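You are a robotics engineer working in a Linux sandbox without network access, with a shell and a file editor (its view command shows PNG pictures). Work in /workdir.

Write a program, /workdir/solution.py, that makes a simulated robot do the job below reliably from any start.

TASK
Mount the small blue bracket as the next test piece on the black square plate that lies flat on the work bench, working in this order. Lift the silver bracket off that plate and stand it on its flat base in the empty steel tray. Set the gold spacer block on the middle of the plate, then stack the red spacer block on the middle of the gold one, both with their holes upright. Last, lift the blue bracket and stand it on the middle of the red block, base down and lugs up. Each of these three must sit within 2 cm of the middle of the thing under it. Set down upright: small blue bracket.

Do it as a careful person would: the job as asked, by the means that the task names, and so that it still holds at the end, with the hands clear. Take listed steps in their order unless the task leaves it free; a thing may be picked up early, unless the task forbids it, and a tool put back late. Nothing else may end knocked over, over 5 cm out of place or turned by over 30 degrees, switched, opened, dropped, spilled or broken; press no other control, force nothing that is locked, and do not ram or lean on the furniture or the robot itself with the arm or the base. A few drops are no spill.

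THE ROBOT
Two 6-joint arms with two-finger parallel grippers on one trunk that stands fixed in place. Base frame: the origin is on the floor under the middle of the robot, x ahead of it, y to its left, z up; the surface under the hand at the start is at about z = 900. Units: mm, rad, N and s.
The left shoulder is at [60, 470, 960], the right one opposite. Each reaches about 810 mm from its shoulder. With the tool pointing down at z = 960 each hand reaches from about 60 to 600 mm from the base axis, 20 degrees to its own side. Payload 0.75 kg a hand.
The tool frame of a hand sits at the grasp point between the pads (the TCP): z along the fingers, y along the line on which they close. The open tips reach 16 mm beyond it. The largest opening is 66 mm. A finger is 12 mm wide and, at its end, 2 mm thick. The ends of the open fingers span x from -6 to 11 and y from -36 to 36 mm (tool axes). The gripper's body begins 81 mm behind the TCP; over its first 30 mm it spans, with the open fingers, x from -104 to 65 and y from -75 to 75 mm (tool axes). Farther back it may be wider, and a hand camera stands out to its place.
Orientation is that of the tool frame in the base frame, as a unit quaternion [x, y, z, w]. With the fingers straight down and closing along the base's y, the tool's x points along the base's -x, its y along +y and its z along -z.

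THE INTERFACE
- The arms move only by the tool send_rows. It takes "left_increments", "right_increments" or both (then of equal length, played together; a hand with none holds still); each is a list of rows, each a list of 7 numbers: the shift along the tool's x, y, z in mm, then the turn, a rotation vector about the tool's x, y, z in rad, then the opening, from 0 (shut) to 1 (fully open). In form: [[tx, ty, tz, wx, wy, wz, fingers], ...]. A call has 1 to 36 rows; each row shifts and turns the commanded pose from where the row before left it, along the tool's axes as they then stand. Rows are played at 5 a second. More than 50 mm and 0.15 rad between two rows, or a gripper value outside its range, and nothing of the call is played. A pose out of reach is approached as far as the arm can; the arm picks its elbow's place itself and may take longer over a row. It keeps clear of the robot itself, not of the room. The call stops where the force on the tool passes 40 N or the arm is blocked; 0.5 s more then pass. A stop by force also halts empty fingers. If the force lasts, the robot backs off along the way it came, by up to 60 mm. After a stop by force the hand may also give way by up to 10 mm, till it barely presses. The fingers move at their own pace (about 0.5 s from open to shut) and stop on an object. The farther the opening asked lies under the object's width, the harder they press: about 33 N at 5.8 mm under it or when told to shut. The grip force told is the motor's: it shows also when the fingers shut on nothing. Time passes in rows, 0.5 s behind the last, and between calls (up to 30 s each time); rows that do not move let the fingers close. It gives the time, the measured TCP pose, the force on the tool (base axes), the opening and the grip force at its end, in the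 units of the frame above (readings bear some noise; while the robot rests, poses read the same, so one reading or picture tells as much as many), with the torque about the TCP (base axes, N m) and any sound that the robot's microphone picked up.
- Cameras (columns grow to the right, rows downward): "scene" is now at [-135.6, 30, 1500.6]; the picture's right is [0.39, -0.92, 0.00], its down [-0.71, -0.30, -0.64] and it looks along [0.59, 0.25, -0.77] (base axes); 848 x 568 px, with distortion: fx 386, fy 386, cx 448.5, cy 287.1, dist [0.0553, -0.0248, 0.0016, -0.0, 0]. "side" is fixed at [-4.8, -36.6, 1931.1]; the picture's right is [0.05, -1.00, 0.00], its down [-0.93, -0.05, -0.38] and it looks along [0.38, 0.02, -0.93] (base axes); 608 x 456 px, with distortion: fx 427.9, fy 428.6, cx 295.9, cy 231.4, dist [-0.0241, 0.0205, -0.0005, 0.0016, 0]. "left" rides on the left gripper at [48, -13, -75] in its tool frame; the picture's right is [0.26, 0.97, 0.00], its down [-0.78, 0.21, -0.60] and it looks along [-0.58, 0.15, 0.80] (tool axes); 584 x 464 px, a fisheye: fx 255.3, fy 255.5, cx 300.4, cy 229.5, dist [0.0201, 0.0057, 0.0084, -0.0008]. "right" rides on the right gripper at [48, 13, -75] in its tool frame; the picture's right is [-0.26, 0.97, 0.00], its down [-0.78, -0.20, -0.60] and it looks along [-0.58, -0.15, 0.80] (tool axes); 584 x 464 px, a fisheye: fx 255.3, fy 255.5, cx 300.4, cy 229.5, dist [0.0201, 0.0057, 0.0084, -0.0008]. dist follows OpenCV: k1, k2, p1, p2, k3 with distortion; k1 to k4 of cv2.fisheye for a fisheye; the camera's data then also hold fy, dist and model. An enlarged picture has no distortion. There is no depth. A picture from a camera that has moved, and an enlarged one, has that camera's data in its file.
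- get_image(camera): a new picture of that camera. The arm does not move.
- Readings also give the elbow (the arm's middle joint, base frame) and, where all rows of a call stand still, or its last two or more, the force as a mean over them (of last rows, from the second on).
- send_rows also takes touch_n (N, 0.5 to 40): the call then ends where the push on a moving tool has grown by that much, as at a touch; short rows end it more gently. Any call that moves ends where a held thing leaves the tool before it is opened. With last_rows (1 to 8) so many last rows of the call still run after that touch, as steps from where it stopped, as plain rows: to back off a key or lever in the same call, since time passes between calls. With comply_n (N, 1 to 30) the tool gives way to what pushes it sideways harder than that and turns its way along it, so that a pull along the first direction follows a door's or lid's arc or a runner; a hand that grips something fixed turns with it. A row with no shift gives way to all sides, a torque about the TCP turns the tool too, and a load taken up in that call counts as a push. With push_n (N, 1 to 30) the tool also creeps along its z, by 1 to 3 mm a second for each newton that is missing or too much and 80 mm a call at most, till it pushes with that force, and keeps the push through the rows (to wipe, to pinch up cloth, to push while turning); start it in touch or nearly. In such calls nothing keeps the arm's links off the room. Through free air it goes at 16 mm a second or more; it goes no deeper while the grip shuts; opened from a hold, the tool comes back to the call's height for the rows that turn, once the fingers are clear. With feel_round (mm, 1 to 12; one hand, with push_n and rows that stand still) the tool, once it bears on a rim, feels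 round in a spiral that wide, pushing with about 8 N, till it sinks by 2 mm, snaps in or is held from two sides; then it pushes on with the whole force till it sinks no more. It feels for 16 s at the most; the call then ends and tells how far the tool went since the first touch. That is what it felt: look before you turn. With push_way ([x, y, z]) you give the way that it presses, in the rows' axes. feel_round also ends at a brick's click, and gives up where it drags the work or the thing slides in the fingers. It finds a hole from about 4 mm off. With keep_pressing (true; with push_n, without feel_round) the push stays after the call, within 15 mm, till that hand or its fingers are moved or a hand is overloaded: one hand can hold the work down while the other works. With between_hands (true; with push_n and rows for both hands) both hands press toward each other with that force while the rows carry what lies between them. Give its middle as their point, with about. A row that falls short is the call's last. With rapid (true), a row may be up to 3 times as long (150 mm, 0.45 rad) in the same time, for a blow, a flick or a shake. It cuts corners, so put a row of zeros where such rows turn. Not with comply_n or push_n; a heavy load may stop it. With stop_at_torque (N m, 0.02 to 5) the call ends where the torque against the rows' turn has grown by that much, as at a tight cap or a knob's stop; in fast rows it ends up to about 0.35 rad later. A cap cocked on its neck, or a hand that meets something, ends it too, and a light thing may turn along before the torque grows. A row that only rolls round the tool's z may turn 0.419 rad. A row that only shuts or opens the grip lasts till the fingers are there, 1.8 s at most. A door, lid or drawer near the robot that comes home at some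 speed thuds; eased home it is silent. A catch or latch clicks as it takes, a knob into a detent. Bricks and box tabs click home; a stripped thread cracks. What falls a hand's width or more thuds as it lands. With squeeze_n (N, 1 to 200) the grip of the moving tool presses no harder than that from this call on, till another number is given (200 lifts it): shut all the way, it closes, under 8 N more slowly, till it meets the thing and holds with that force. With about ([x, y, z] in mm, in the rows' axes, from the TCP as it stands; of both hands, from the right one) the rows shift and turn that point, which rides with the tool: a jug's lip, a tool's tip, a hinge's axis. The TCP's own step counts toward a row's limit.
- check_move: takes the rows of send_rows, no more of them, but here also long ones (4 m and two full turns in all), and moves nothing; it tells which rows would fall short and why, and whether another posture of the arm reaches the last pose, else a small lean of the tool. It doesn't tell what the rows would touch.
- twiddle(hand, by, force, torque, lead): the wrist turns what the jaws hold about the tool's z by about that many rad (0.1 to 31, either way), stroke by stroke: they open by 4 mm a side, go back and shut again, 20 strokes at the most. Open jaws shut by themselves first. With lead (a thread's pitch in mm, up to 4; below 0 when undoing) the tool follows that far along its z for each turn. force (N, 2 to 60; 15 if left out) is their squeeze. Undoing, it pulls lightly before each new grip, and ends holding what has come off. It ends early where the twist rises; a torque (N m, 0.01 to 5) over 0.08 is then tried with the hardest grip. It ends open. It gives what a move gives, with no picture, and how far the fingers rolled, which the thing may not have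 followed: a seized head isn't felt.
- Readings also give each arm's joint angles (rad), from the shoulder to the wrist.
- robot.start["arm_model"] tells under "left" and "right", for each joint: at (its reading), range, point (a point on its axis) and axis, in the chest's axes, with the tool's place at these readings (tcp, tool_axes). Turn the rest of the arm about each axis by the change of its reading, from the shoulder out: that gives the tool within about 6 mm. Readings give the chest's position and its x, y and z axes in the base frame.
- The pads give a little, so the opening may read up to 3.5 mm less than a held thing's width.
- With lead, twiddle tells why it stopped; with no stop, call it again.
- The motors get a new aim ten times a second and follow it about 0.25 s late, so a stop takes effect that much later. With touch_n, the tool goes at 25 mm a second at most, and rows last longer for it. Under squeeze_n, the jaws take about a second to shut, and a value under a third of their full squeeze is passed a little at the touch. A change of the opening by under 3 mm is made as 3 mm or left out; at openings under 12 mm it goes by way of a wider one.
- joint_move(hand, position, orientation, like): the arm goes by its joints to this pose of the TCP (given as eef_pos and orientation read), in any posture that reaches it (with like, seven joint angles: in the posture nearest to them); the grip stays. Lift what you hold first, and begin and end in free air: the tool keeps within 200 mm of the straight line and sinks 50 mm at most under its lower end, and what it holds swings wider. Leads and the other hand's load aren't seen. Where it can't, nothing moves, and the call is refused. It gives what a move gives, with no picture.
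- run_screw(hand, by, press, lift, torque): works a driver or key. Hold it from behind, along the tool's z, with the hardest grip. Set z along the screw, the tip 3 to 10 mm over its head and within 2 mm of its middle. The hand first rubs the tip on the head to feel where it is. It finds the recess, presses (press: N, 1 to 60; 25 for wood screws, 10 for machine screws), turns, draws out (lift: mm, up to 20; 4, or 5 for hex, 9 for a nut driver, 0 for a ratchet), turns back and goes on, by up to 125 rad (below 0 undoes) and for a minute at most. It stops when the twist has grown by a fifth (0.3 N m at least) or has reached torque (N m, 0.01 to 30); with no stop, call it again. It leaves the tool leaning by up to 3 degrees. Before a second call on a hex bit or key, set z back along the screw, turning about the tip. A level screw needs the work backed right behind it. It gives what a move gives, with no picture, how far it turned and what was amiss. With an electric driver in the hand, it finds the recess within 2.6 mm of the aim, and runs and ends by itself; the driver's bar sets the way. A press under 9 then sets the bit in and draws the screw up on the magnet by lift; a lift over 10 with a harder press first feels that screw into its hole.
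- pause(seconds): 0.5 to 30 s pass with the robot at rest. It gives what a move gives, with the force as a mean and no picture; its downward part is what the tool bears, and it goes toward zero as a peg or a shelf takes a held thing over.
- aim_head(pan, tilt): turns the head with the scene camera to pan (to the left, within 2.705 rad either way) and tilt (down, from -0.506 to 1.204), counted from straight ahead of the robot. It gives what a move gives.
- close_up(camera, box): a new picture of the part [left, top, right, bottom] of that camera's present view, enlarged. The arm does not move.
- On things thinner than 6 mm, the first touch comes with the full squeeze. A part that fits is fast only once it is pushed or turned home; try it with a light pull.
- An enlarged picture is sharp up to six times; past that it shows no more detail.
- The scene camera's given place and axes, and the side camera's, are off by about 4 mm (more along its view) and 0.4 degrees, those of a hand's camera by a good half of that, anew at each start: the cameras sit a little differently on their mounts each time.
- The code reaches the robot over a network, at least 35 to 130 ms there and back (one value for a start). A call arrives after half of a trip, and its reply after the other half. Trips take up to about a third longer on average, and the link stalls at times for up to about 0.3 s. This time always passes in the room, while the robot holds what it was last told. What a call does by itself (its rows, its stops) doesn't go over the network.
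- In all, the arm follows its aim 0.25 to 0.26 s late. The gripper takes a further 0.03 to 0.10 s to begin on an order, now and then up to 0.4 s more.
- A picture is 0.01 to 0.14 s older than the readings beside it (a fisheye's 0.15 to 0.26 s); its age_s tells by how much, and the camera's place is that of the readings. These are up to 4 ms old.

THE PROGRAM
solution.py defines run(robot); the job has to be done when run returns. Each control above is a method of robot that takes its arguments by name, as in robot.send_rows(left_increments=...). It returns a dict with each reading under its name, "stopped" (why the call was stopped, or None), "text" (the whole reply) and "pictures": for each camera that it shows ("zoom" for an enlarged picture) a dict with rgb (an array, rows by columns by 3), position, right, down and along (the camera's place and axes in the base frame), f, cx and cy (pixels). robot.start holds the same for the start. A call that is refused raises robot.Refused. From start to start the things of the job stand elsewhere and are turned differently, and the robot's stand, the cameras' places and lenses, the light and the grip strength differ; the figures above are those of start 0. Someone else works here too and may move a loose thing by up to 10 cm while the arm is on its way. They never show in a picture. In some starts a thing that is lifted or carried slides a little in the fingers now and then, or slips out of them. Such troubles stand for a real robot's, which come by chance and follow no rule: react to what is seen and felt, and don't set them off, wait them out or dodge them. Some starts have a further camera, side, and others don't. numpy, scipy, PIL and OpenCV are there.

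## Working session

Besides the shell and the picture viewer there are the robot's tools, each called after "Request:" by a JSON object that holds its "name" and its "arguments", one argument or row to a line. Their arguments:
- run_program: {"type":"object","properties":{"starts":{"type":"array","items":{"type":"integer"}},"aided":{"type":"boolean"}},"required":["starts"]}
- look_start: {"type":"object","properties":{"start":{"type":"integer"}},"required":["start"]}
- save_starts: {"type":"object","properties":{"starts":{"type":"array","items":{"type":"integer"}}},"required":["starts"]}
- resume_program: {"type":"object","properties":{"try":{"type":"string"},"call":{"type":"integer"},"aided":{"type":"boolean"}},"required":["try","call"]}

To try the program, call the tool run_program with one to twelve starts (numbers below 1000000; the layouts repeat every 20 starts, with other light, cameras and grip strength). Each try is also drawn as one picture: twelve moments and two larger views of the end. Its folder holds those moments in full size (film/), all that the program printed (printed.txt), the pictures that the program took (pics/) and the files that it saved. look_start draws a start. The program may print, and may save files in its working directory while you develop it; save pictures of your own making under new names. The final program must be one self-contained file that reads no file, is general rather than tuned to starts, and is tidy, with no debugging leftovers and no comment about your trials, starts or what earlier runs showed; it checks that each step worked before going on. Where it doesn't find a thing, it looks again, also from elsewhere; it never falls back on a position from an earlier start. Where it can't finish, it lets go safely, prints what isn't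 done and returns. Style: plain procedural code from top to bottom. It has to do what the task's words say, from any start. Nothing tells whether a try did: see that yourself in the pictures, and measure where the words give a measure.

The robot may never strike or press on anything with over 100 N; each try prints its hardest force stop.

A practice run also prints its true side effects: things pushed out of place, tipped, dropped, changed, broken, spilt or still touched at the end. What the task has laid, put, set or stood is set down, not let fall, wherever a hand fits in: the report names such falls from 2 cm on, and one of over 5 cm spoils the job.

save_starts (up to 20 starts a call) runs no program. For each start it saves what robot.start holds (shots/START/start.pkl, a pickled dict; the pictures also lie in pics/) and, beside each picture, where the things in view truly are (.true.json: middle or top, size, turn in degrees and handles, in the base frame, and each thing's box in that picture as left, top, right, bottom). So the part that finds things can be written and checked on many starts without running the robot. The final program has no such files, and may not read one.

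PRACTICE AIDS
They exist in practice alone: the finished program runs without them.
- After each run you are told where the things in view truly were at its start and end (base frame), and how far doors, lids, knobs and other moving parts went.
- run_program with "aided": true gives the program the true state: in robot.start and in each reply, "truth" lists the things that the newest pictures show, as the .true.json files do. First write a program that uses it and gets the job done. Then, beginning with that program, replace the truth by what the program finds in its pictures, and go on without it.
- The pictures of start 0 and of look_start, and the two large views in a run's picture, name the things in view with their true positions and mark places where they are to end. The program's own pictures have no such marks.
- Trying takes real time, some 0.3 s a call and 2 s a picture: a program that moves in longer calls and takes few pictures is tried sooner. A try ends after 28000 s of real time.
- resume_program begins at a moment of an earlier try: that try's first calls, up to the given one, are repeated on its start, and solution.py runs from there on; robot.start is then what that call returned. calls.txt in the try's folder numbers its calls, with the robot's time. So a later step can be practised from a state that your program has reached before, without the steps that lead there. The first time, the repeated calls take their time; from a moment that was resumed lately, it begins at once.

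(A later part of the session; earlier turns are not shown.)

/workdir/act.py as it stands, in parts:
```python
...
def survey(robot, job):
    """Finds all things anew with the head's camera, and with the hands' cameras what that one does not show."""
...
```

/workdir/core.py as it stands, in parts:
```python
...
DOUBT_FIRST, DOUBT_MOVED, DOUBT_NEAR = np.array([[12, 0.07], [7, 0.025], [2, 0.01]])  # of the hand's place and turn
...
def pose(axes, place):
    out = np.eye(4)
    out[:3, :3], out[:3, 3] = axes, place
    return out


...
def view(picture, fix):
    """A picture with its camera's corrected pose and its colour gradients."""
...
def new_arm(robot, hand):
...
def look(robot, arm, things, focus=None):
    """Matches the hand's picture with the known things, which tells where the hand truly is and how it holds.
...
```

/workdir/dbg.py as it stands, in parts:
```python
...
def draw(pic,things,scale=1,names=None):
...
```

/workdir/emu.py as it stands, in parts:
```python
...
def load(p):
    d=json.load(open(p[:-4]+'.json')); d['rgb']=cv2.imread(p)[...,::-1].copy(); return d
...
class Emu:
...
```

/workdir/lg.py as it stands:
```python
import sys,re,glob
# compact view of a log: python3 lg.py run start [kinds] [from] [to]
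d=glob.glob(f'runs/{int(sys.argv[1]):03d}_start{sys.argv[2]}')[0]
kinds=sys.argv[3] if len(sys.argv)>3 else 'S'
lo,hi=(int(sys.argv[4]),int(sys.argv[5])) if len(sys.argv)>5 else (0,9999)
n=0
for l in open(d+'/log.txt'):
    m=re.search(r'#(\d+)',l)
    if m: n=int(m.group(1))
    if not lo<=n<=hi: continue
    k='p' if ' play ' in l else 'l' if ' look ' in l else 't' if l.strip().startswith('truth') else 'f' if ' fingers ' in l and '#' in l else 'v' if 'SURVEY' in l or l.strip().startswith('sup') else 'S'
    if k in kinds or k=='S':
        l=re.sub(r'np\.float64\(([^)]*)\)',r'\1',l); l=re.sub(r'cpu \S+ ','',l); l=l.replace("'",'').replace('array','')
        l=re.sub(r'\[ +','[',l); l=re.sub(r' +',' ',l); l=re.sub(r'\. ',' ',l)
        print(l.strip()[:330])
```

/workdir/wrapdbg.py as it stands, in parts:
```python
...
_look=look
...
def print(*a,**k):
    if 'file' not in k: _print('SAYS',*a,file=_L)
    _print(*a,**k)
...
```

```bash
cd /workdir && python3 lg.py 22 3011 plftv 0 75
```

```text
#1 t3 play l n1 goal [300.1 469.9 1130.1 0 -0 0 ] miss [-1.1 -2.3 -1.8 0.1 -0.5 0.1] lead [1 -0 -2.6] F [-2.4 -2.1 1.8] w 66.0 s [0 0]
#2 t7 play r n1 goal [299.9 -470.1 1130.1 0 -0 0 ] miss [-0.2 2.3 1.6 0 0.6 -0.2] lead [-3.6 -0 11.3] F [0.8 1.2 -9.1] w 66.0 s [1 1]
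sup {blue: 0.73, red: 0.83, gold: 0.76, plate: 0.95, tray: 0.57, silver: 0.78} dz {blue: 0, red: 1, gold: -2, plate: 2, tray: -4, silver: -5}
#10 t8 SURVEY {tray: ([404, -227, 911], 26, 0), plate: ([469, -27, 903], 0, 0), gold: ([357, 35, 913], 89, 0), red: ([415, 190, 913], 0, 0), silver: ([469, -27, 924], 89, 0), blue: ([500, 178, 919], 0, 0)} missing []
truth [(plain , [470.0, -29.0, 924.0], -90.0, 0), (spacer, [358.0, 33.0, 912.0], 88.0, 0), (black , [470.0, -29.0, 902.0], -90.0, 0), (spacer, [415.0, 188.0, 912.0], -179.0, 0), (small , [500.0, 176.0, 919.0], 0.0, 0), (steel , [407.0, -231.0, 911.0], 27.0, 0)]
PLAN silver->tray {hand: right, width: 28.0, opening: 54.0, cost: 5.3, under: tray, spot: ([404.1, -226.8, 904 ]), heading: 0.7} pick [468.9 -28.5 933.4 89.8 30 -0 ]
#11 t15 play r n18 goal [468.7 -68.5 1017.6 89.8 30 -0 ] miss [0.8 -1.1 -2.1 -0.5 -0 0.2] lead [1.7 1.2 9.5] F [-19.6 -15.1 -8.2] w 54.0 s [0 1]
#12 look silver -> {tr: 0.00/0, pl: 0.93/75, si: 0.73/123} err [2.2 4 -3 ] [-3 -1.5 3.8] mount 0.0 {go: 0.73/49, re: 0.73/73, bl: 0.65/174}
#13 t17 play r n1 goal [468.6 -59.5 987 89.8 30 -0 ] miss [-2.1 -1.6 -0.6 0.6 -0.7 0.3] lead [-0.3 -0.2 3.7] F [3.6 2.6 6.5] w 54.0 s [0 0]
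#14 look silver -> {tr: 0.00/0, pl: 0.94/72, si: 0.76/131} err [2.4 4.5 -2.9] [-3 -1.6 3.9] mount 0.0 {go: 0.77/35, re: 0.74/72, bl: 0.63/172}
#15 t18 play r n1 goal [468.6 -49.4 969.7 90.1 30 -0 ] miss [-1.1 -0.3 -0.8 -0.2 0.1 -0 ] lead [-0.2 -0.2 4.1] F [3.8 1.5 6.6] w 54.0 s [0 0]
#16 look silver -> {pl: 0.93/70, si: 0.74/133} err [2.5 4.8 -3 ] [-3.1 -1.6 3.9] mount 0.0 {go: 0.81/25, re: 0.76/59, bl: 0.65/168}
#17 t20 play r n1 goal [468.5 -37.3 948.9 90.3 30 -0 ] miss [2.7 0.3 1 -0.4 0.4 0.1] lead [2.5 1.9 10.3] F [-5.7 -4.3 2.1] w 54.0 s [0 1]
#18 look silver -> {pl: 0.94/62, si: 0.72/123} err [1.7 4.8 -3.6] [-3.2 -1.4 3.9] mount 0.0 {go: 0.84/16, re: 0.74/54, bl: 0.67/162}
#19 t21 play r n1 goal [468.4 -28.4 933.3 90 30 -0 ] miss [-0.5 0.1 3.8 0.3 0.2 0 ] lead [2.6 2.1 10.4] F [-7.7 -7 2.2] w 54.0 s [0 1]
#20 t22 play r n1 goal [468.4 -28.4 933.3 90 30 -0 ] miss [-0.9 -0.4 -4.5 -0.2 -0.2 0.3] lead [0 0 4.6] F [4.8 2.4 6.5] w 54.0 s [0 0]
#21 look silver -> {pl: 0.92/52, si: 0.76/120} err [2.8 5.1 -3.3] [-3.1 -1.6 4 ] mount 0.0 {re: 0.77/53, bl: 0.66/156}
#22 fingers 0 -> 27.6 tool [467.7 -27.8 928.2 89.8 30 0.4]
truth [(plain , [468.0, -29.0, 924.0], -90.0, 0), (spacer, [358.0, 33.0, 912.0], 88.0, 0), (black , [470.0, -29.0, 902.0], -90.0, 0), (spacer, [415.0, 188.0, 912.0], -179.0, 0), (small , [500.0, 176.0, 919.0], 0.0, 0), (steel , [407.0, -231.0, 911.0], 27.0, 0)]
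#23 t25 play r n1 goal [467.7 -27.8 958 89.8 30 0.4] miss [1.7 1.1 -4.7 -0.1 -0.4 0.1] lead [1.7 1.4 33.2] F [4.6 2.3 -8 ] w 27.6 s [1 1]
#24 t27 play r n9 goal [395 -233.3 961 40 30 0 ] miss [-4.4 0.3 1.6 0.3 0 0.2] lead [-0.6 -0.4 14.9] F [13.6 9.1 0.2] w 27.6 s [1 0]
#25 look tray -> {tr: 0.86/17} err [-1.7 13.4 10.9] [-2.9 -1 4.5] mount -1.2 {si: 0.76/116} grip [0.8 0 3.3] up 30.0 -0.1 bottom 954.0
#26 t29 play r n1 goal [397.5 -231.6 944.3 40 30 -0.1] miss [0.5 0.4 -1 -0.2 -0.5 -0 ] lead [-0.3 -0.2 -0.3] F [0.9 1.1 6.9] w 27.6 s [0 0]
#27 look tray -> {tr: 0.28/10} err [-1.7 13.4 10.9] [-2.9 -1 4.5] mount -1.5 {si: 0.75/115} grip [1 0 3.6] up 30.7 -0.2 bottom 919.9
#28 t30 play r n1 goal [400.4 -229.5 935.6 40 30.7 -0.2] miss [2 1.1 4.7 -0.2 0.8 0.2] lead [-0.2 -0.1 -0.2] F [0.1 1.6 12.8] w 27.6 s [0 0]
#29 t31 play r n1 goal [400.4 -229.5 935.6 40 30.7 -0.2] miss [2.3 1.1 4.5 -0.2 1 -0.1] lead [-0.2 -0.1 -0.2] F [0.3 0.1 15 ] w 27.6 s [0 0]
#30 look tray -> {tr: 0.12/8} err [-1.7 13.4 10.9] [-2.9 -1 4.5] mount -1.3 {si: 0.76/115} grip [1.1 0 3.1] up 31.1 -0.3 bottom 917.5
#31 t33 play r n1 goal [403.6 -227.2 926.2 39.8 31.6 -0.3] miss [3.9 2 13.2 0.3 1.5 -0.3] lead [-0.2 -0.1 -5.4] F [-5.2 -3.6 28.1] w 27.6 s [0 0]
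#32 t34 play r n1 goal [407.5 -225.3 935.5 40.1 33.2 -0.6] miss [0.1 0.1 4 -0 0 0 ] lead [-0.2 -0.1 -0 ] F [-10.2 -7.5 21 ] w 27.6 s [0 0]
SAYS Setback: the silver bracket does not come to rest where it should.
#34 t36 play r n1 goal [404.5 -226.9 960.2 40.1 31.1 -0.6] miss [1 1.1 -1.3 0.1 -0.7 -0.2] lead [4 2.4 22.1] F [0.2 1.5 -11 ] w 27.6 s [1 1]
#35 t38 play r n9 goal [467.7 -27.8 957.8 89.8 30 0.4] miss [1 -3.2 -1 -0.2 -0.6 -0.1] lead [2.5 2 10.5] F [-19.9 -15.8 -4.2] w 27.6 s [0 1]
sup {blue: 0.73, red: 0.83, gold: 0.7, plate: 0.69, tray: 0.57} dz {blue: 0, red: 0, gold: 0, plate: 0, tray: 0}
#42 t40 SURVEY {tray: ([404, -227, 911], 26, 0), plate: ([469, -27, 902], 0, 0), gold: ([357, 35, 912], 87, 0), red: ([415, 190, 912], 0, 0), silver: ([468, -27, 924], 89, 0), blue: ([500, 178, 919], 0, 0)} missing []
truth [(plain , [478.0, -34.0, 939.0], -90.0, 1), (spacer, [358.0, 33.0, 912.0], 88.0, 0), (black , [470.0, -29.0, 902.0], -90.0, 0), (spacer, [415.0, 188.0, 912.0], -179.0, 0), (small , [500.0, 176.0, 919.0], 0.0, 0), (steel , [407.0, -231.0, 911.0], 27.0, 0)]
PLAN silver->tray {hand: right, opening: 50.0, cost: 1.6, under: tray, spot: ([404.3, -226.7, 904 ]), heading: 0.3} pick [468.5 -27.7 927.2 89.9 31.1 -0.3]
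#43 t43 play r n11 goal [395.1 -232.9 956.1 20 31.1 -0.3] miss [-1.4 0.8 -2.6 -0.1 -0.6 0.7] lead [0.1 0.1 15.2] F [11.9 9.9 -3 ] w 27.6 s [1 0]
#44 look tray -> {tr: 0.85/10} err [-1.6 14.6 7.8] [-2.4 0.2 4.4] mount -0.8 {si: 0.71/115} grip [0.7 0 3.4] up 30.3 -0.5 bottom 927.2
#45 t45 play r n1 goal [397.4 -231.2 944.3 20 30.3 -0.5] miss [-0.1 -0.3 -1.3 0 -0.3 -0.4] lead [-0.2 -0.2 -0.3] F [2 0.7 6 ] w 27.6 s [0 0]
#46 look tray -> {tr: 0.83/9} err [-1.5 15.3 7.4] [-2.3 0.2 4.4] mount -1.2 {si: 0.72/115} grip [0.7 0 3.6] up 30.5 -0.6 bottom 919.9
#47 t46 play r n1 goal [400.2 -229.2 935.5 20 30.5 -0.6] miss [0 1.4 -0.1 0.5 -0 -0.2] lead [-0.3 -0.2 -0.3] F [1.3 1.8 7.4] w 27.6 s [0 0]
#48 look tray -> {tr: 0.70/8} err [-1.5 16 6.9] [-2.2 0.1 4.3] mount -0.8 {si: 0.72/116} grip [0.6 0 3.2] up 30.4 -0.7 bottom 912.8
#49 t48 play r n1 goal [403.2 -227.1 926.1 20.5 30.4 -0.6] miss [0.6 2 8.6 -0.2 1.1 0.6] lead [-0.2 -0.2 -0.8] F [-7.9 -3.2 15.2] w 27.6 s [0 0]
#50 t48 play r n1 goal [403.8 -225 930.7 20.2 31.6 0 ] miss [2.3 1.2 3.9 -0 0.6 0.2] lead [-0.2 -0.2 -0.1] F [-5.9 -3.1 17.6] w 27.6 s [0 0]
#52 fingers 50.0 -> 49.7 tool [403.9 -225.5 934.5 20.1 30.7 -0.1]
truth [(plain , [417.0, -233.0, 923.0], -160.0, 0), (spacer, [358.0, 33.0, 912.0], 88.0, 0), (black , [470.0, -29.0, 902.0], -90.0, 0), (spacer, [415.0, 188.0, 912.0], -179.0, 0), (small , [500.0, 176.0, 919.0], 0.0, 0), (steel , [407.0, -231.0, 911.0], 27.0, 0)]
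#53 t52 play r n1 goal [403.9 -225.5 969.5 20.1 30.7 -0.1] miss [2.5 0.5 4.4 0.3 0.2 -0.2] lead [2.9 2.2 22.2] F [0.3 1.3 -10.2] w 49.7 s [1 1]
#54 t53 play r n1 goal [403.9 -225.5 1060 20.1 30.7 -0.1] miss [1.2 1.3 0.3 -0.7 -0.3 0.4] lead [-0.7 -0.5 22.6] F [1.2 1.6 -9.5] w 49.7 s [1 1]
#55 t56 play r n1 goal [299.9 -470.1 1130.1 0 -0 0 ] miss [3.5 -1.7 -1.3 0.1 -0.4 -0.5] lead [3.2 -0.3 2.2] F [-9.7 1.8 -11.2] w 49.7 s [0 1]
sup {blue: 0.73, red: 0.84, gold: 0.77, plate: 0.94, tray: 0.58, silver: 0.71} dz {blue: 0, red: 0, gold: 0, plate: 0, tray: 0, silver: -3}
#65 t58 SURVEY {tray: ([404, -227, 911], 26, 0), plate: ([468, -27, 902], 0, 0), gold: ([357, 35, 912], 89, 0), red: ([415, 190, 912], 0, 0), silver: ([415, -231, 923], 20, 0), blue: ([500, 178, 919], 0, 0)} missing []
truth [(plain , [417.0, -233.0, 923.0], -160.0, 0), (spacer, [358.0, 33.0, 912.0], 88.0, 0), (black , [470.0, -29.0, 902.0], -90.0, 0), (spacer, [415.0, 188.0, 912.0], -179.0, 0), (small , [500.0, 176.0, 919.0], 0.0, 0), (steel , [407.0, -231.0, 911.0], 27.0, 0)]
PLAN gold->plate {hand: right, width: 40.0, opening: 66.0, cost: 2.2, under: plate, spot: ([468.3, -27 , 905 ]), heading: 0.9} pick [356.7 34.6 926.1 89 25 -0 ]
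#66 t66 play r n19 goal [356.1 0.8 1013.7 89 25 -0 ] miss [1.1 1.4 2.9 -0.3 -0 -0.6] lead [1.6 2 9.5] F [-13.7 -17.5 -6.4] w 65.5 s [0 1]
#67 look gold -> {pl: 0.95/81, go: 0.80/74} err [3.4 4.7 -2.2] [-3.3 -1.2 3.9] mount -0.8 {re: 0.72/83, bl: 0.58/119}
#68 t68 play r n1 goal [355.7 8.4 982.3 88.7 25 0 ] miss [-2.2 -2.6 -1.7 0.3 -0.3 0.7] lead [-0.2 -0.3 3.3] F [2.3 1.6 6.2] w 65.5 s [0 0]
#69 look gold -> {pl: 0.95/63, go: 0.03/72} err [3.6 5.5 -1.8] [-3.2 -1.3 4.1] mount -0.8 {re: 0.70/83, bl: 0.58/60}
SAYS Setback: the gold block is not where it was seen.
#70 t69 play r n1 goal [353 6.3 1016 89.3 24.8 0.7] miss [0.2 3.8 -0.6 0.3 0.3 -0.1] lead [-0.4 -0.5 30.4] F [-1 -0.6 -8.1] w 65.5 s [1 1]
#71 t70 play r n1 goal [353 6.3 1060 89.3 24.8 0.7] miss [-0.8 -0.7 -6.4 0.3 -0.3 -0.2] lead [0.9 1.2 9 ] F [-12.2 -13.7 -9.7] w 65.5 s [0 1]
#72 t75 play r n1 goal [299.9 -470.1 1130.1 0 -0 0 ] miss [-1.6 0.1 3.2 -0.5 -0.2 0 ] lead [3.2 -0.2 2 ] F [-9.9 1.9 -10.8] w 65.5 s [0 1]
sup {blue: 0.73, red: 0.83, plate: 0.95, tray: 0.59, silver: 0.71, gold: 0.83} dz {blue: 0, red: 0, plate: 0, tray: 0, silver: 0, gold: -2}
```

```bash
cd /workdir && python3 lg.py 22 3014 plftv 0 36; ls runs/021_start3014/pics | grep png | head -90 | tr '\n' ' '
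```

```text
#1 t3 play l n1 goal [300 470.2 1130 0 -0 0 ] miss [-2.5 -0.3 0.4 0.2 0 0 ] lead [-5.5 0 6.4] F [11.1 -1.9 9.7] w 66.0 s [1 0]
#2 t5 play r n1 goal [299.8 -469.8 1130 0 -0 0 ] miss [-0.8 -0.7 1.1 0.1 0.6 0.1] lead [-5.5 0 6.5] F [11.3 -1.5 6.5] w 66.0 s [1 0]
sup {blue: 0.76, red: 0.85, gold: 0.82, plate: 0.96, tray: 0.6, silver: 0.81} dz {blue: 1, red: 2, gold: -1, plate: 3, tray: -7, silver: -4}
#10 t6 SURVEY {tray: ([452, -201, 911], 170, 0), plate: ([517, 25, 903], 89, 0), gold: ([371, 32, 913], 21, 0), red: ([432, 289, 913], 3, 0), silver: ([518, 25, 924], 89, 0), blue: ([538, 233, 919], 0, 0)} missing []
truth [(plain , [520.0, 26.0, 924.0], -90.0, 0), (spacer, [374.0, 32.0, 912.0], -68.0, 0), (black , [520.0, 26.0, 902.0], -90.0, 0), (spacer, [434.0, 289.0, 912.0], -176.0, 0), (small , [539.0, 233.0, 919.0], 0.0, 0), (steel , [457.0, -199.0, 911.0], 171.0, 0)]
PLAN silver->tray {hand: left, width: 28.0, opening: 54.0, cost: 18.7, under: None, spot: ([376., -60., 900.]), heading: -1.2} pick [517.9 26.8 933.4 -90.4 35 0 ]
#11 t14 play l n19 goal [518.2 72.7 1013.9 -90.4 35 0 ] miss [2.9 1.4 -2.8 0.4 -0.3 0.2] lead [1.3 -0.8 10.6] F [-24.5 16 -8.3] w 54.1 s [0 1]
#12 look silver -> {pl: 0.94/73, si: 0.72/126} err [-1.2 -3.2 9.1] [-2.7 -2.6 1.7] mount 0.0 {tr: 0.86/44, go: 0.78/87}
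#13 t16 play l n1 goal [517.9 62.2 984.2 -90.7 35 0 ] miss [-1.8 -0.8 2.5 -0.1 0 -0.2] lead [1.7 -1.1 10.7] F [-20.8 14.5 -3.4] w 54.1 s [0 1]
#14 look silver -> {pl: 0.96/70, si: 0.71/132} err [-0.6 -4 8.3] [-2.6 -2.6 1.8] mount 0.0 {tr: 0.86/44, go: 0.79/83}
#15 t17 play l n1 goal [517.7 50.6 967.8 -91.1 35 0 ] miss [-0.1 0.5 -0.1 -0.4 0 0.2] lead [1.9 -1.3 11 ] F [-15.6 10.9 -0.6] w 54.1 s [0 1]
#16 look silver -> {pl: 0.96/67, si: 0.69/128} err [-0.7 -4 8.4] [-2.6 -2.5 1.8] mount 0.0 {tr: 0.85/44, go: 0.82/55}
#17 t18 play l n1 goal [517.2 36.9 948.2 -90.8 35 0 ] miss [0.6 -0.2 1 -0.2 0.3 0.2] lead [2.1 -1.5 11.5] F [-19 14.3 -1.7] w 54.1 s [0 1]
#18 look silver -> {pl: 0.95/61, si: 0.71/123} err [0.1 -4 8.3] [-2.6 -2.5 1.8] mount 0.0 {tr: 0.82/42, go: 0.81/33}
#19 t20 play l n1 goal [517.1 26.6 933.4 -90.6 35 0 ] miss [-1.3 0.1 -1.4 -0.1 -0.1 -0.4] lead [2.3 -1.7 11.7] F [-24.5 18.4 -3.2] w 54.1 s [0 1]
#20 look silver -> {pl: 0.92/52, si: 0.74/116} err [-0.1 -4.1 7.7] [-2.7 -2.3 1.9] mount 0.0 {tr: 0.82/43, go: 0.86/14}
#21 fingers 0 -> 27.5 tool [516.9 26.5 932.1 -90.6 34.7 -0.3]
truth [(plain , [520.0, 26.0, 924.0], -90.0, 0), (spacer, [374.0, 32.0, 912.0], -68.0, 0), (black , [520.0, 26.0, 902.0], -90.0, 0), (spacer, [434.0, 289.0, 912.0], -176.0, 0), (small , [539.0, 233.0, 919.0], 0.0, 0), (steel , [457.0, -199.0, 911.0], 171.0, 0)]
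#22 t22 play l n1 goal [516.9 26.5 962 -90.6 34.7 -0.3] miss [1.1 0.2 -9.3 0.7 -0.3 -0.4] lead [1.8 -1.3 13.1] F [-14.5 11.2 -6 ] w 27.5 s [0 1]
#23 t23 play l n1 goal [516.9 26.5 962 -90.6 34.7 -0.3] miss [0.3 -0 0.2 0 -0.3 0.1] lead [1 -0.8 35.8] F [-0.2 0.5 -7.8] w 27.5 s [1 1]
#24 t26 play l n7 goal [370.1 -49.4 967.9 -70 34.7 -0 ] miss [-1.3 1.3 2.2 -0.5 0.1 -0.3] lead [-0.4 0.6 28.1] F [15 -20.1 0.2] w 27.5 s [1 0]
#25 look None -> {go: 0.88/15} err [1.8 -5.7 7.6] [-2.7 -2.4 1.8] mount 0.0 {tr: 0.90/9, pl: 0.95/43, si: 0.76/116} grip [3.5 0 6.7] up 34.5 0.2 bottom 943.2
#26 t27 play l n1 goal [372 -53 944.5 -70 34.5 0.2] miss [0.1 -0.3 4.3 0.2 0.1 0.1] lead [0.1 -0.1 5.4] F [0.8 0.6 5.3] w 27.5 s [0 0]
#27 look None -> {tr: 0.78/12, go: 0.89/13} err [2.1 -5.6 7.6] [-2.7 -2.4 1.9] mount -0.0 {pl: 0.95/38, si: 0.71/116} grip [3.5 0 6.6] up 34.5 0.3 bottom 922.3
#28 t29 play l n1 goal [373.8 -56.1 935.5 -70 34.5 0.3] miss [0.7 -0.2 0.3 0.3 0.2 0.1] lead [0.1 -0.2 5.5] F [2.7 -2.1 5.1] w 27.5 s [0 0]
#29 look None -> {tr: 0.69/15, go: 0.82/12} err [2.2 -5.6 7.8] [-2.7 -2.4 2 ] mount 0.2 {pl: 0.95/34, si: 0.72/116} grip [3.8 0 6.8] up 34.5 0.4 bottom 909.0
#30 t30 play l n1 goal [375.7 -59.3 926.8 -69.6 34.6 0.4] miss [0.3 -0.1 1.5 -0.4 0.2 0.3] lead [2.3 -3.5 12 ] F [-10.1 16.3 0.1] w 27.5 s [0 1]
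#31 t32 play l n1 goal [376 -59.5 924.3 -70 34.8 0.6] miss [0.3 -1.3 3.7 0 0.5 0.2] lead [0.2 -0.3 5.7] F [4 -3.9 9.3] w 27.5 s [0 0]
#33 fingers 54.0 -> 53.7 tool [375 -59.4 926.4 -70.1 34.5 0.6]
truth [(plain , [381.0, -61.0, 919.0], -69.0, 0), (spacer, [374.0, 32.0, 912.0], -68.0, 0), (black , [520.0, 26.0, 902.0], -90.0, 0), (spacer, [434.0, 289.0, 912.0], -176.0, 0), (small , [539.0, 233.0, 919.0], 0.0, 0), (steel , [457.0, -199.0, 911.0], 171.0, 0)]
#34 t35 play l n1 goal [375 -59.4 961.4 -70.1 34.5 0.6] miss [-0.5 -1.1 -0.9 -0.4 -0.3 0 ] lead [1.6 -2.4 35.6] F [-0.7 1 -8.4] w 53.7 s [1 1]
#35 t37 play l n1 goal [375 -59.4 1060 -70.1 34.5 0.6] miss [-1.1 -0.4 0.1 -0.3 0.4 0.1] lead [0.6 -0.9 12.1] F [-12.4 19.9 -9.7] w 53.7 s [0 1]
#36 t42 play l n1 goal [300 470.2 1130 0 -0 0 ] miss [-0.6 -0.8 1.9 0.2 -0.4 0.3] lead [3.2 -0.1 2 ] F [-10.4 -2.1 -10.6] w 53.7 s [0 1]
sup {blue: 0.76, red: 0.85, gold: 0.82, plate: 0.95, tray: 0.6, silver: 0.68} dz {blue: 0, red: 0, gold: 0, plate: 0, tray: 0, silver: 0}
000_left.png 000_right.png 000_scene.png 000_side.png 005_scene.png 006_zoom.png 007_zoom.png 008_zoom.png 009_zoom.png 010_zoom.png 011_zoom.png 014_left.png 016_left.png 018_left.png 020_left.png 023_left.png 029_left.png 031_left.png 033_left.png 045_scene.png 046_zoom.png 047_zoom.png 048_zoom.png 049_zoom.png 050_zoom.png 051_zoom.png 054_right.png 056_right.png 058_right.png 065_scene.png 066_zoom.png 067_zoom.png 068_zoom.png 069_zoom.png 070_zoom.png 071_zoom.png 074_right.png 080_scene.png 081_zoom.png 082_zoom.png 083_zoom.png 084_zoom.png 085_zoom.png 086_zoom.png 087_zoom.png 088_zoom.png 092_right.png 094_right.png 100_scene.png 101_zoom.png 102_zoom.png 103_zoom.png 104_zoom.png 105_zoom.png 106_zoom.png 109_right.png 111_right.png 117_scene.png 118_zoom.png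 119_zoom.png 120_zoom.png 121_zoom.png 122_zoom.png 123_zoom.png 124_zoom.png 125_zoom.png 128_right.png 131_right.png 133_right.png 135_right.png 137_right.png 142_right.png 144_right.png 146_right.png 156_scene.png 157_zoom.png 158_zoom.png 159_zoom.png 160_zoom.png 161_zoom.png 162_zoom.png 164_left.png 166_left.png 169_left.png 171_left.png 173_left.png 177_left.png 180_left.png 182_left.png 192_scene.png 
```

```bash
cd /workdir/runs/022_start3011 && python3 -c "
import cv2,numpy as np
ims=[cv2.imread(f'd{n:03d}_look.jpg') for n in (25,27,44,48)]
cv2.imwrite('/workdir/tmp.png',np.vstack([np.hstack(ims[:2]),np.hstack(ims[2:])]))"
```

```text
(no output)
```

View /workdir/tmp.png

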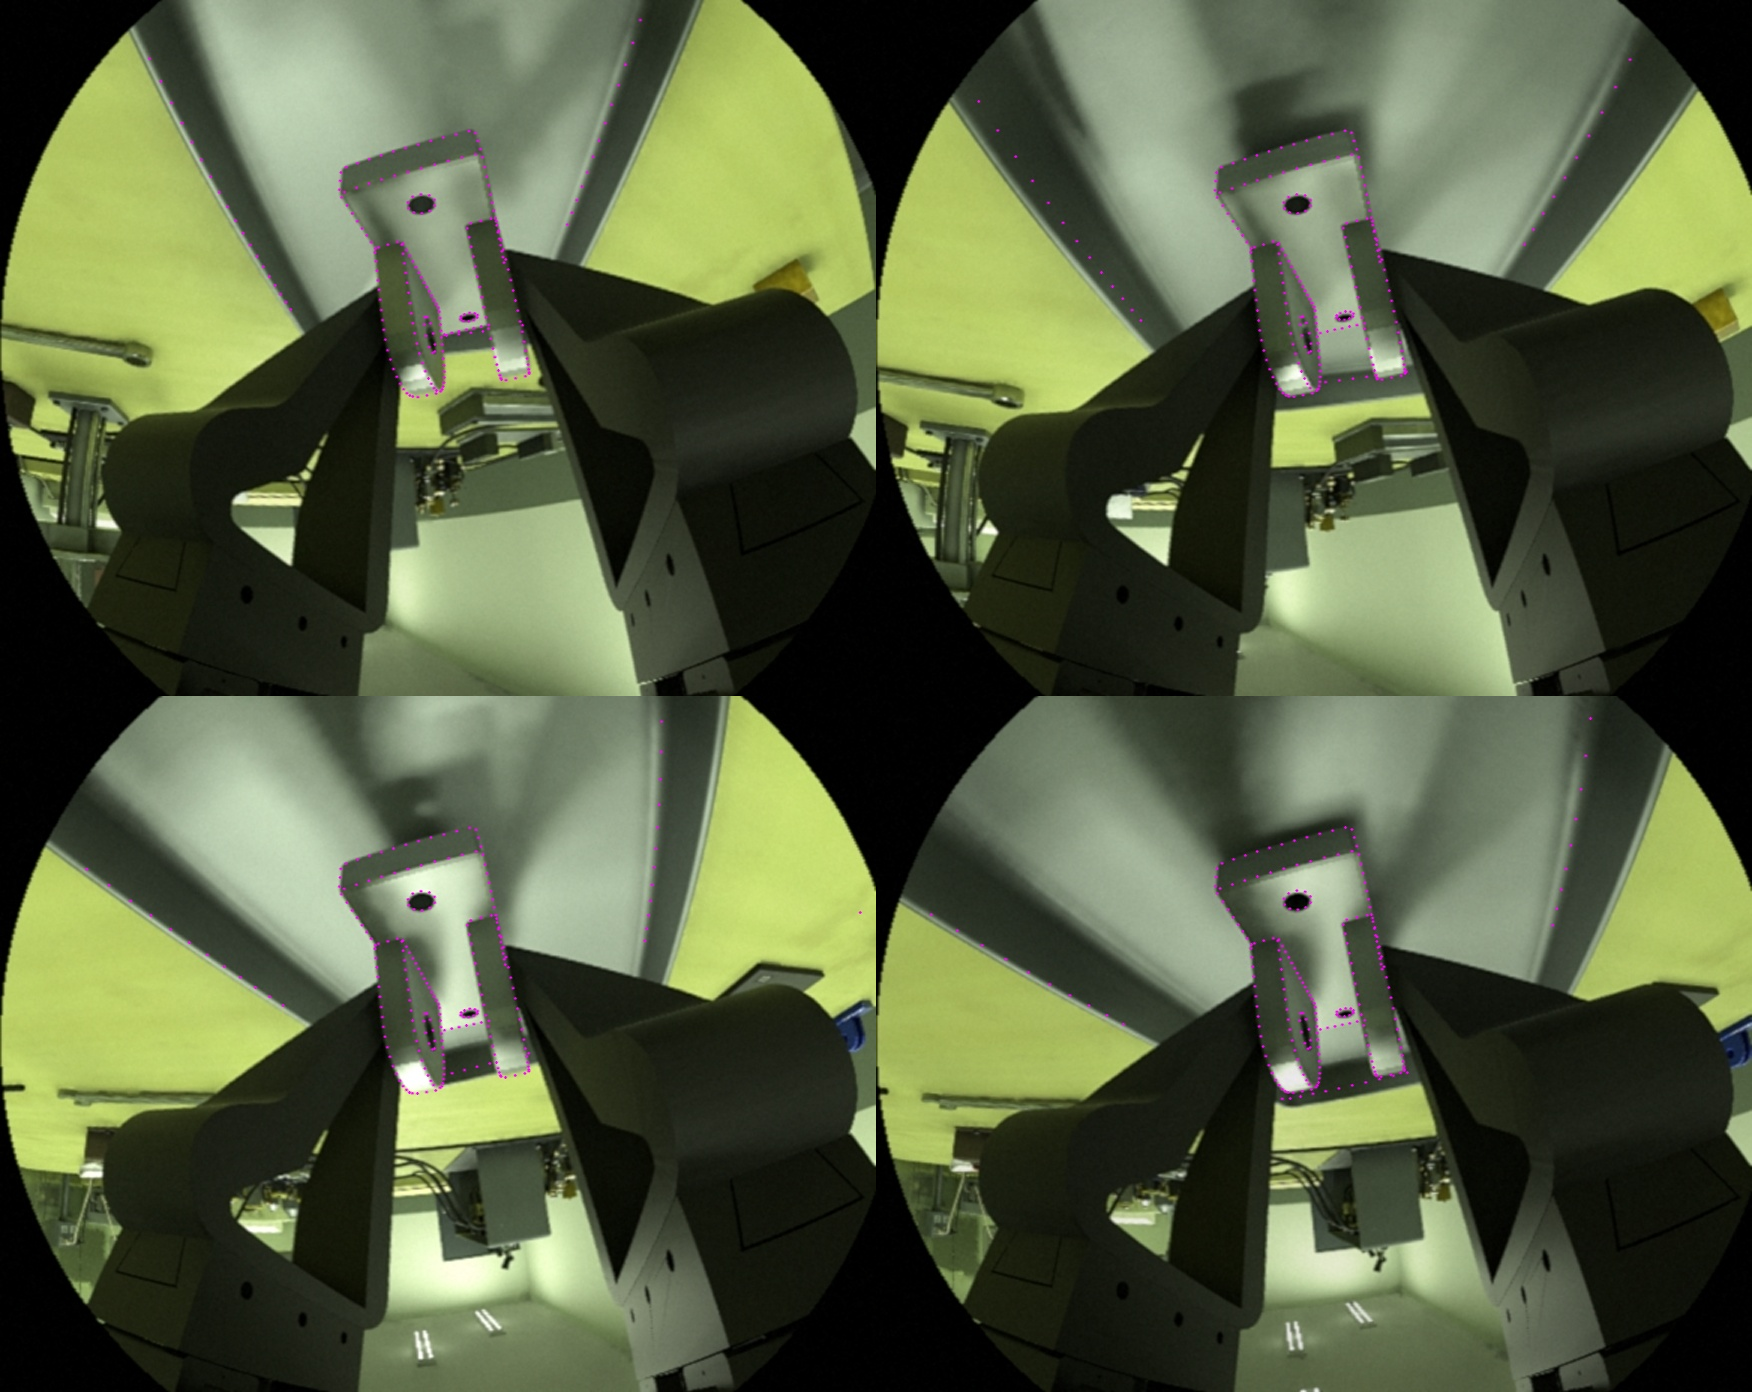

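```bash
cd /workdir/runs/021_start3014/pics && python3 -c "
import cv2,numpy as np
ims=[cv2.imread(f'{n}.png') for n in ('054_right','056_right','058_right','074_right','092_right','094_right','109_right','111_right','128_right')]
cv2.imwrite('/workdir/tmp.png',np.vstack([np.hstack(ims[i:i+3]) for i in (0,3,6)]))"; cat /workdir/t_loo.py | head -40
```

```text
import sys,time,collections
from emu import *
exec(open('vis.py').read()+open('act.py').read())
part=int(sys.argv[1]); np.set_printoptions(precision=0,suppress=True,linewidth=200); cnt=0
rng=np.random.default_rng(part)
for run_ in sorted(glob.glob('runs/01[12678]*'))[part::2]:
    cs=cases(run_); L=[l for l in open(run_+'/log.txt') if 'SURVEY' in l]
    for k,(w,z,t) in enumerate(cs):
        if "missing []" not in L[k] or len(z)<6: continue
        d=ast.literal_eval(L[k][L[k].index('{'):L[k].index('}')+1])
        if len(d)<6 or any(v[2] for v in d.values()): continue
        if rng.random()<.45 and '018_start33' not in run_: continue
        th={n:pose(turn(np.radians(v[1])*UP),v[0]) for n,v in d.items()}
        r=Emu(w,z); head=overview(r,'scene',np.eye(4)); found={n:h for n in th if (h:=recognise(r,head,n,th))}
        if len(found)<6: print(run_,k,'not recognised',set(th)-set(found)); continue
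        for n in SURE:
            f={m:v for m,v in found.items() if m!=n}; h=search(r,head,n,f,0.85); cnt+=1
            if not h: print(run_,k,n,'missing',flush=True); continue
            e=bring_to_rest({**f,n:h},head['frame'][:3,3])[n]-th[n]
            if np.linalg.norm(e[:3,3])>4: print(run_,k,n,e[:3,3],flush=True)
print('count',cnt)
```

View /workdir/tmp.png

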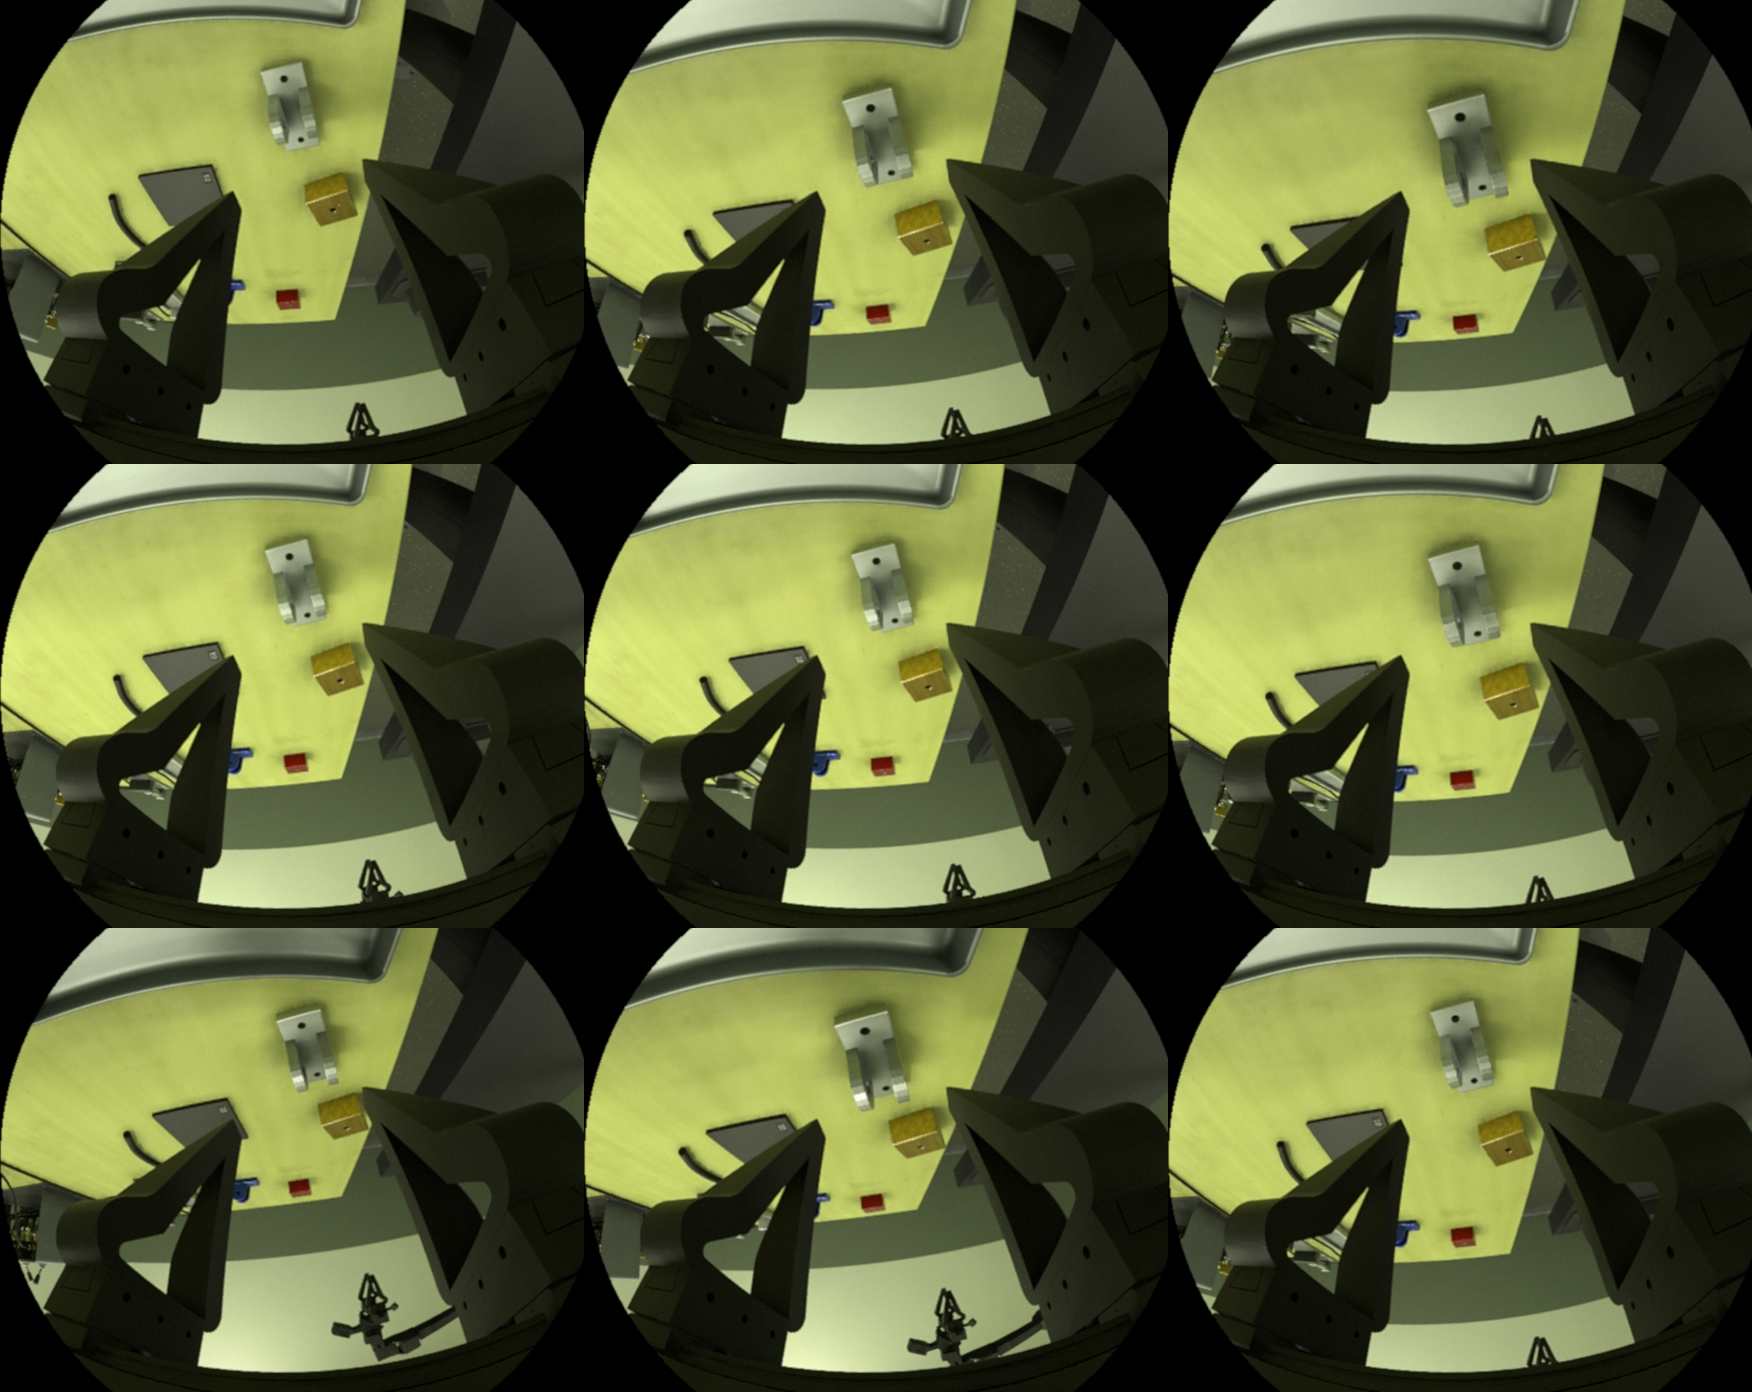

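```bash
cd /workdir && python3 lg.py 22 3014 lv 36 75; cat runs/021_start3014/pics/054_right.json; echo; cat > t_rep.py <<'EOF'
import sys,pickle
from emu import *
exec(open('vis.py').read()+open('act.py').read())
import dbg
np.set_printoptions(precision=1,suppress=True,linewidth=200)
D='runs/021_start3014/pics/'
ps=sorted(glob.glob(D+'*.png'))
class Seq:
    """plays the stored pictures in order"""
    def __init__(s,ps): s.ps=list(ps)
    def get_image(s,camera): return dict(pictures={camera:load(s.ps.pop(0))})
    def close_up(s,camera,box): return dict(pictures=dict(zoom=load(s.ps.pop(0))))
def show(th): return {n:(np.round(f[:3,3]).astype(int).tolist(),int(np.degrees(np.arctan2(f[1,0],f[0,0]))),int(np.degrees(np.arccos(np.clip(f[2,2],-1,1))))) for n,f in th.items()}
groups=[]
for p in ps:
    if '000_' in p: continue
    if 'scene' in p: groups.append([p])
    elif 'zoom' in p: groups[-1].append(p)
for g in groups[:7]:
    job=dict(things={},arms={},setbacks=0)
    miss=survey(Emu(g[0],g[1:]),job)
    print(g[0][-13:],len(g),show(job['things']),miss)
EOF
python3 t_rep.py
```

```text
sup {blue: 0.76, red: 0.85, gold: 0.82, plate: 0.95, tray: 0.6, silver: 0.68} dz {blue: 0, red: 0, gold: 0, plate: 0, tray: 0, silver: 0}
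#44 t43 SURVEY {tray: ([451, -201, 911], 170, 0), plate: ([517, 25, 903], 89, 0), gold: ([371, 32, 912], 21, 0), red: ([432, 289, 913], 3, 0), silver: ([378, -62, 919], 110, 0), blue: ([538, 233, 919], 0, 0)} missing []
PLAN silver->tray {hand: right, width: 28.0, opening: 54.0, cost: 1.1, under: tray, spot: ([451 , -200.8, 904 ]), heading: 0.5} pick [377.5 -61.1 927.3 110.7 15 -0 ]
#46 look silver -> {tr: 0.68/11, si: 0.66/136} err [-3.7 5.7 5.2] [1 -3.3 2.1] mount 0.0 {pl: 0.93/86, go: 0.75/76, re: 0.52/73}
#48 look silver -> {tr: 0.75/16, si: 0.66/133} err [-2.6 6.2 4.6] [1.2 -3.2 2 ] mount 0.0 {pl: 0.95/62, go: 0.74/74, re: 0.67/72}
#50 look silver -> {tr: 0.79/15, si: 0.64/140} err [-2.6 6.2 4.4] [1.1 -3.3 1.8] mount 0.0 {pl: 0.95/53, go: 0.74/73, re: 0.66/71}
#52 look silver -> {tr: 0.00/0, go: 0.75/71, si: 0.65/132} err [-2.5 6.4 3.8] [1.1 -3.1 1.7] mount 0.0 {pl: 0.93/47, re: 0.66/70}
#54 look silver -> {tr: 0.00/0, go: 0.74/69, si: 0.66/124} err [-2.2 6.2 3.9] [0.9 -3 1.6] mount 0.0 {pl: 0.90/40, re: 0.63/67}
#58 look tray -> {tr: 0.85/29} err [-7 7.4 6.9] [0.5 -2.2 2.1] mount 0.8 {go: 0.81/42, si: 0.73/129} grip [1.1 0 5.5] up 14.2 -0.1 bottom 957.5
#60 look tray -> {tr: 0.81/18} err [-7.4 7 6.2] [0.4 -2.2 2 ] mount 0.2 {go: 0.57/7, si: 0.68/129} grip [1.3 0 5.2] up 14.5 -0.1 bottom 920.6
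#62 look tray -> {tr: 0.90/14} err [-7.7 6.9 6.5] [0.5 -2.1 2 ] mount 0.6 {si: 0.69/129} grip [1.7 0 5.1] up 14.7 -0.1 bottom 912.8
sup {blue: 0.77, red: 0.85, gold: 0.82, plate: 0.96, tray: 0.61, silver: 0.68} dz {blue: 0, red: 0, gold: 0, plate: 0, tray: 0, silver: 0}
{"position": [407.3, -149.0, 1077.3], "right": [-0.9945, 0.0769, 0.0717], "down": [0.1042, 0.6252, 0.7735], "along": [0.0147, 0.7767, -0.6297], "f": 255.3, "cx": 300.4, "cy": 229.5, "fy": 255.5, "dist": [0.0201, 0.0057, 0.0084, -0.0008], "model": "fisheye", "age_s": 0.211}
005_scene.png 7 {'tray': ([451, -201, 911], 170, 0), 'plate': ([517, 25, 903], 89, 0), 'gold': ([371, 32, 913], 21, 0), 'red': ([432, 289, 913], 3, 0), 'silver': ([518, 25, 924], 89, 0), 'blue': ([538, 233, 919], 0, 0)} []
045_scene.png 7 {'tray': ([451, -201, 911], 170, 0), 'plate': ([517, 25, 903], 0, 0), 'gold': ([371, 32, 913], 21, 0), 'silver': ([403, -63, 919], 100, 0), 'red': ([432, 289, 913], 3, 0), 'blue': ([538, 233, 919], 0, 0)} []
065_scene.png 7 {'tray': ([451, -201, 911], 170, 0), 'plate': ([517, 25, 903], 0, 0), 'gold': ([371, 32, 913], 21, 0), 'silver': ([403, -63, 919], 100, 0), 'red': ([432, 289, 913], 3, 0), 'blue': ([538, 233, 919], 0, 0)} []
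080_scene.png 9 {'tray': ([451, -201, 911], 170, 0), 'plate': ([517, 25, 903], 0, 0), 'gold': ([371, 32, 913], 21, 0), 'silver': ([403, -63, 919], 100, 0), 'red': ([432, 289, 913], 3, 0), 'blue': ([538, 233, 919], 0, 0)} []
100_scene.png 7 {'tray': ([451, -201, 911], 170, 0), 'plate': ([517, 25, 903], 0, 0), 'gold': ([371, 32, 913], 21, 0), 'silver': ([403, -63, 919], 100, 0), 'red': ([432, 289, 913], 3, 0), 'blue': ([538, 233, 919], 0, 0)} []
117_scene.png 9 {'tray': ([452, -201, 911], 170, 0), 'plate': ([517, 25, 903], 0, 0), 'gold': ([371, 32, 913], 21, 0), 'silver': ([403, -63, 919], 100, 0), 'red': ([432, 289, 913], 3, 0), 'blue': ([538, 233, 919], 0, 0)} []
156_scene.png 7 {'tray': ([451, -201, 911], 170, 0), 'plate': ([517, 25, 903], 0, 0), 'gold': ([371, 32, 913], 21, 0), 'silver': ([454, -201, 923], 29, 0), 'red': ([432, 289, 913], 3, 0), 'blue': ([538, 233, 919], 0, 0)} []
```

```bash
cd /workdir && cat >> t_rep.py <<'EOF'
    if '045' in g[0]: TH=job['things']
start=pickle.load(open('runs/022_start3014/moves.pkl','rb'))['start']
import types
def tool_from_cam(pic,hand):
    s=1 if hand=='right' else -1
    R=np.array([[-0.26*s,0.97,0.0],[-0.78,-0.20*s,-0.60],[-0.58,-0.15*s,0.80]]).T
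    C=pose(Rotation.from_matrix(R).as_matrix(),[48,13*s,-75])
    return view(pic,np.eye(4))['frame']@np.linalg.inv(C)
arm=new_arm(types.SimpleNamespace(start=start),'right'); arm['width']=54
_sup=support; S={}
def support(pic,n,th): S['l']=(pic,th); return _sup(pic,n,th)
ims=[]
for k in ('054','056','058','074','092','094','109','111','128'):
    if k in('054','074','092','109','128'): th=dict(TH); arm['doubt']=DOUBT_FIRST
    p=D+k+'_right.png'; arm['read']=tool_from_cam(load(p),'right')
    r=look(Seq([p]),arm,th,'silver')
    pic,sc=S['l']
    print(k,{n:'%.2f/%.0f'%_sup(pic,n,sc) for n in th},arm['error'][0],np.degrees(arm['error'][1]),th['silver'][:3,3])
    ims.append(dbg.draw(pic,sc,2)[:560,200:900])
cv2.imwrite('tmp.png',np.vstack([np.hstack(ims[i:i+3]) for i in (0,3,6)]))
EOF
python3 t_rep.py | tail -9
```

```text
054 {'tray': '0.77/18', 'plate': '0.91/56', 'gold': '0.75/76', 'silver': '0.67/136', 'red': '0.71/73', 'blue': '0.50/96'} [-2.5  4.7  4.6] [ 1.3 -2.9  2.3] [402.7 -62.9 919. ]
056 {'tray': '0.80/19', 'plate': '0.85/28', 'gold': '0.75/73', 'silver': '0.62/132', 'red': '0.70/71', 'blue': '0.47/134'} [-1.8  4.7  4.5] [ 1.3 -3.   2. ] [402.6 -62.7 919. ]
058 {'tray': '0.81/18', 'plate': '0.66/17', 'gold': '0.73/72', 'silver': '0.60/118', 'red': '0.73/70', 'blue': '0.49/141'} [-1.8  4.7  4.2] [ 1.2 -3.   1.9] [402.6 -62.6 919. ]
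074 {'tray': '0.83/20', 'plate': '0.84/45', 'gold': '0.74/75', 'silver': '0.61/128', 'red': '0.70/72', 'blue': '0.50/134'} [-2.3  4.7  3.4] [ 1.4 -3.2  2. ] [402.6 -62.7 919. ]
092 {'tray': '0.83/19', 'plate': '0.83/44', 'gold': '0.73/75', 'silver': '0.63/136', 'red': '0.71/72', 'blue': '0.52/145'} [-2.4  5.   4. ] [ 1.3 -3.1  2. ] [402.5 -62.8 919. ]
094 {'tray': '0.87/18', 'plate': '0.85/31', 'gold': '0.74/73', 'silver': '0.63/123', 'red': '0.70/71', 'blue': '0.49/132'} [-2.2  5.1  3.8] [ 1.3 -3.1  1.9] [402.5 -62.6 919. ]
109 {'tray': '0.81/17', 'plate': '0.87/64', 'gold': '0.75/73', 'silver': '0.60/121', 'red': '0.73/71', 'blue': '0.54/131'} [-2.8  1.3  5.5] [ 0.2 -3.5  1. ] [402.6 -62.8 919. ]
111 {'tray': '0.77/16', 'plate': '0.90/44', 'gold': '0.73/72', 'silver': '0.59/133', 'red': '0.72/70', 'blue': '0.53/88'} [-2.5  1.8  5.7] [ 0.2 -3.5  1.1] [402.7 -62.6 919. ]
128 {'tray': '0.85/19', 'plate': '0.85/44', 'gold': '0.74/75', 'silver': '0.63/128', 'red': '0.70/72', 'blue': '0.49/133'} [-2.2  5.6  3.7] [ 1.5 -3.   2.2] [402.6 -62.8 919. ]
```

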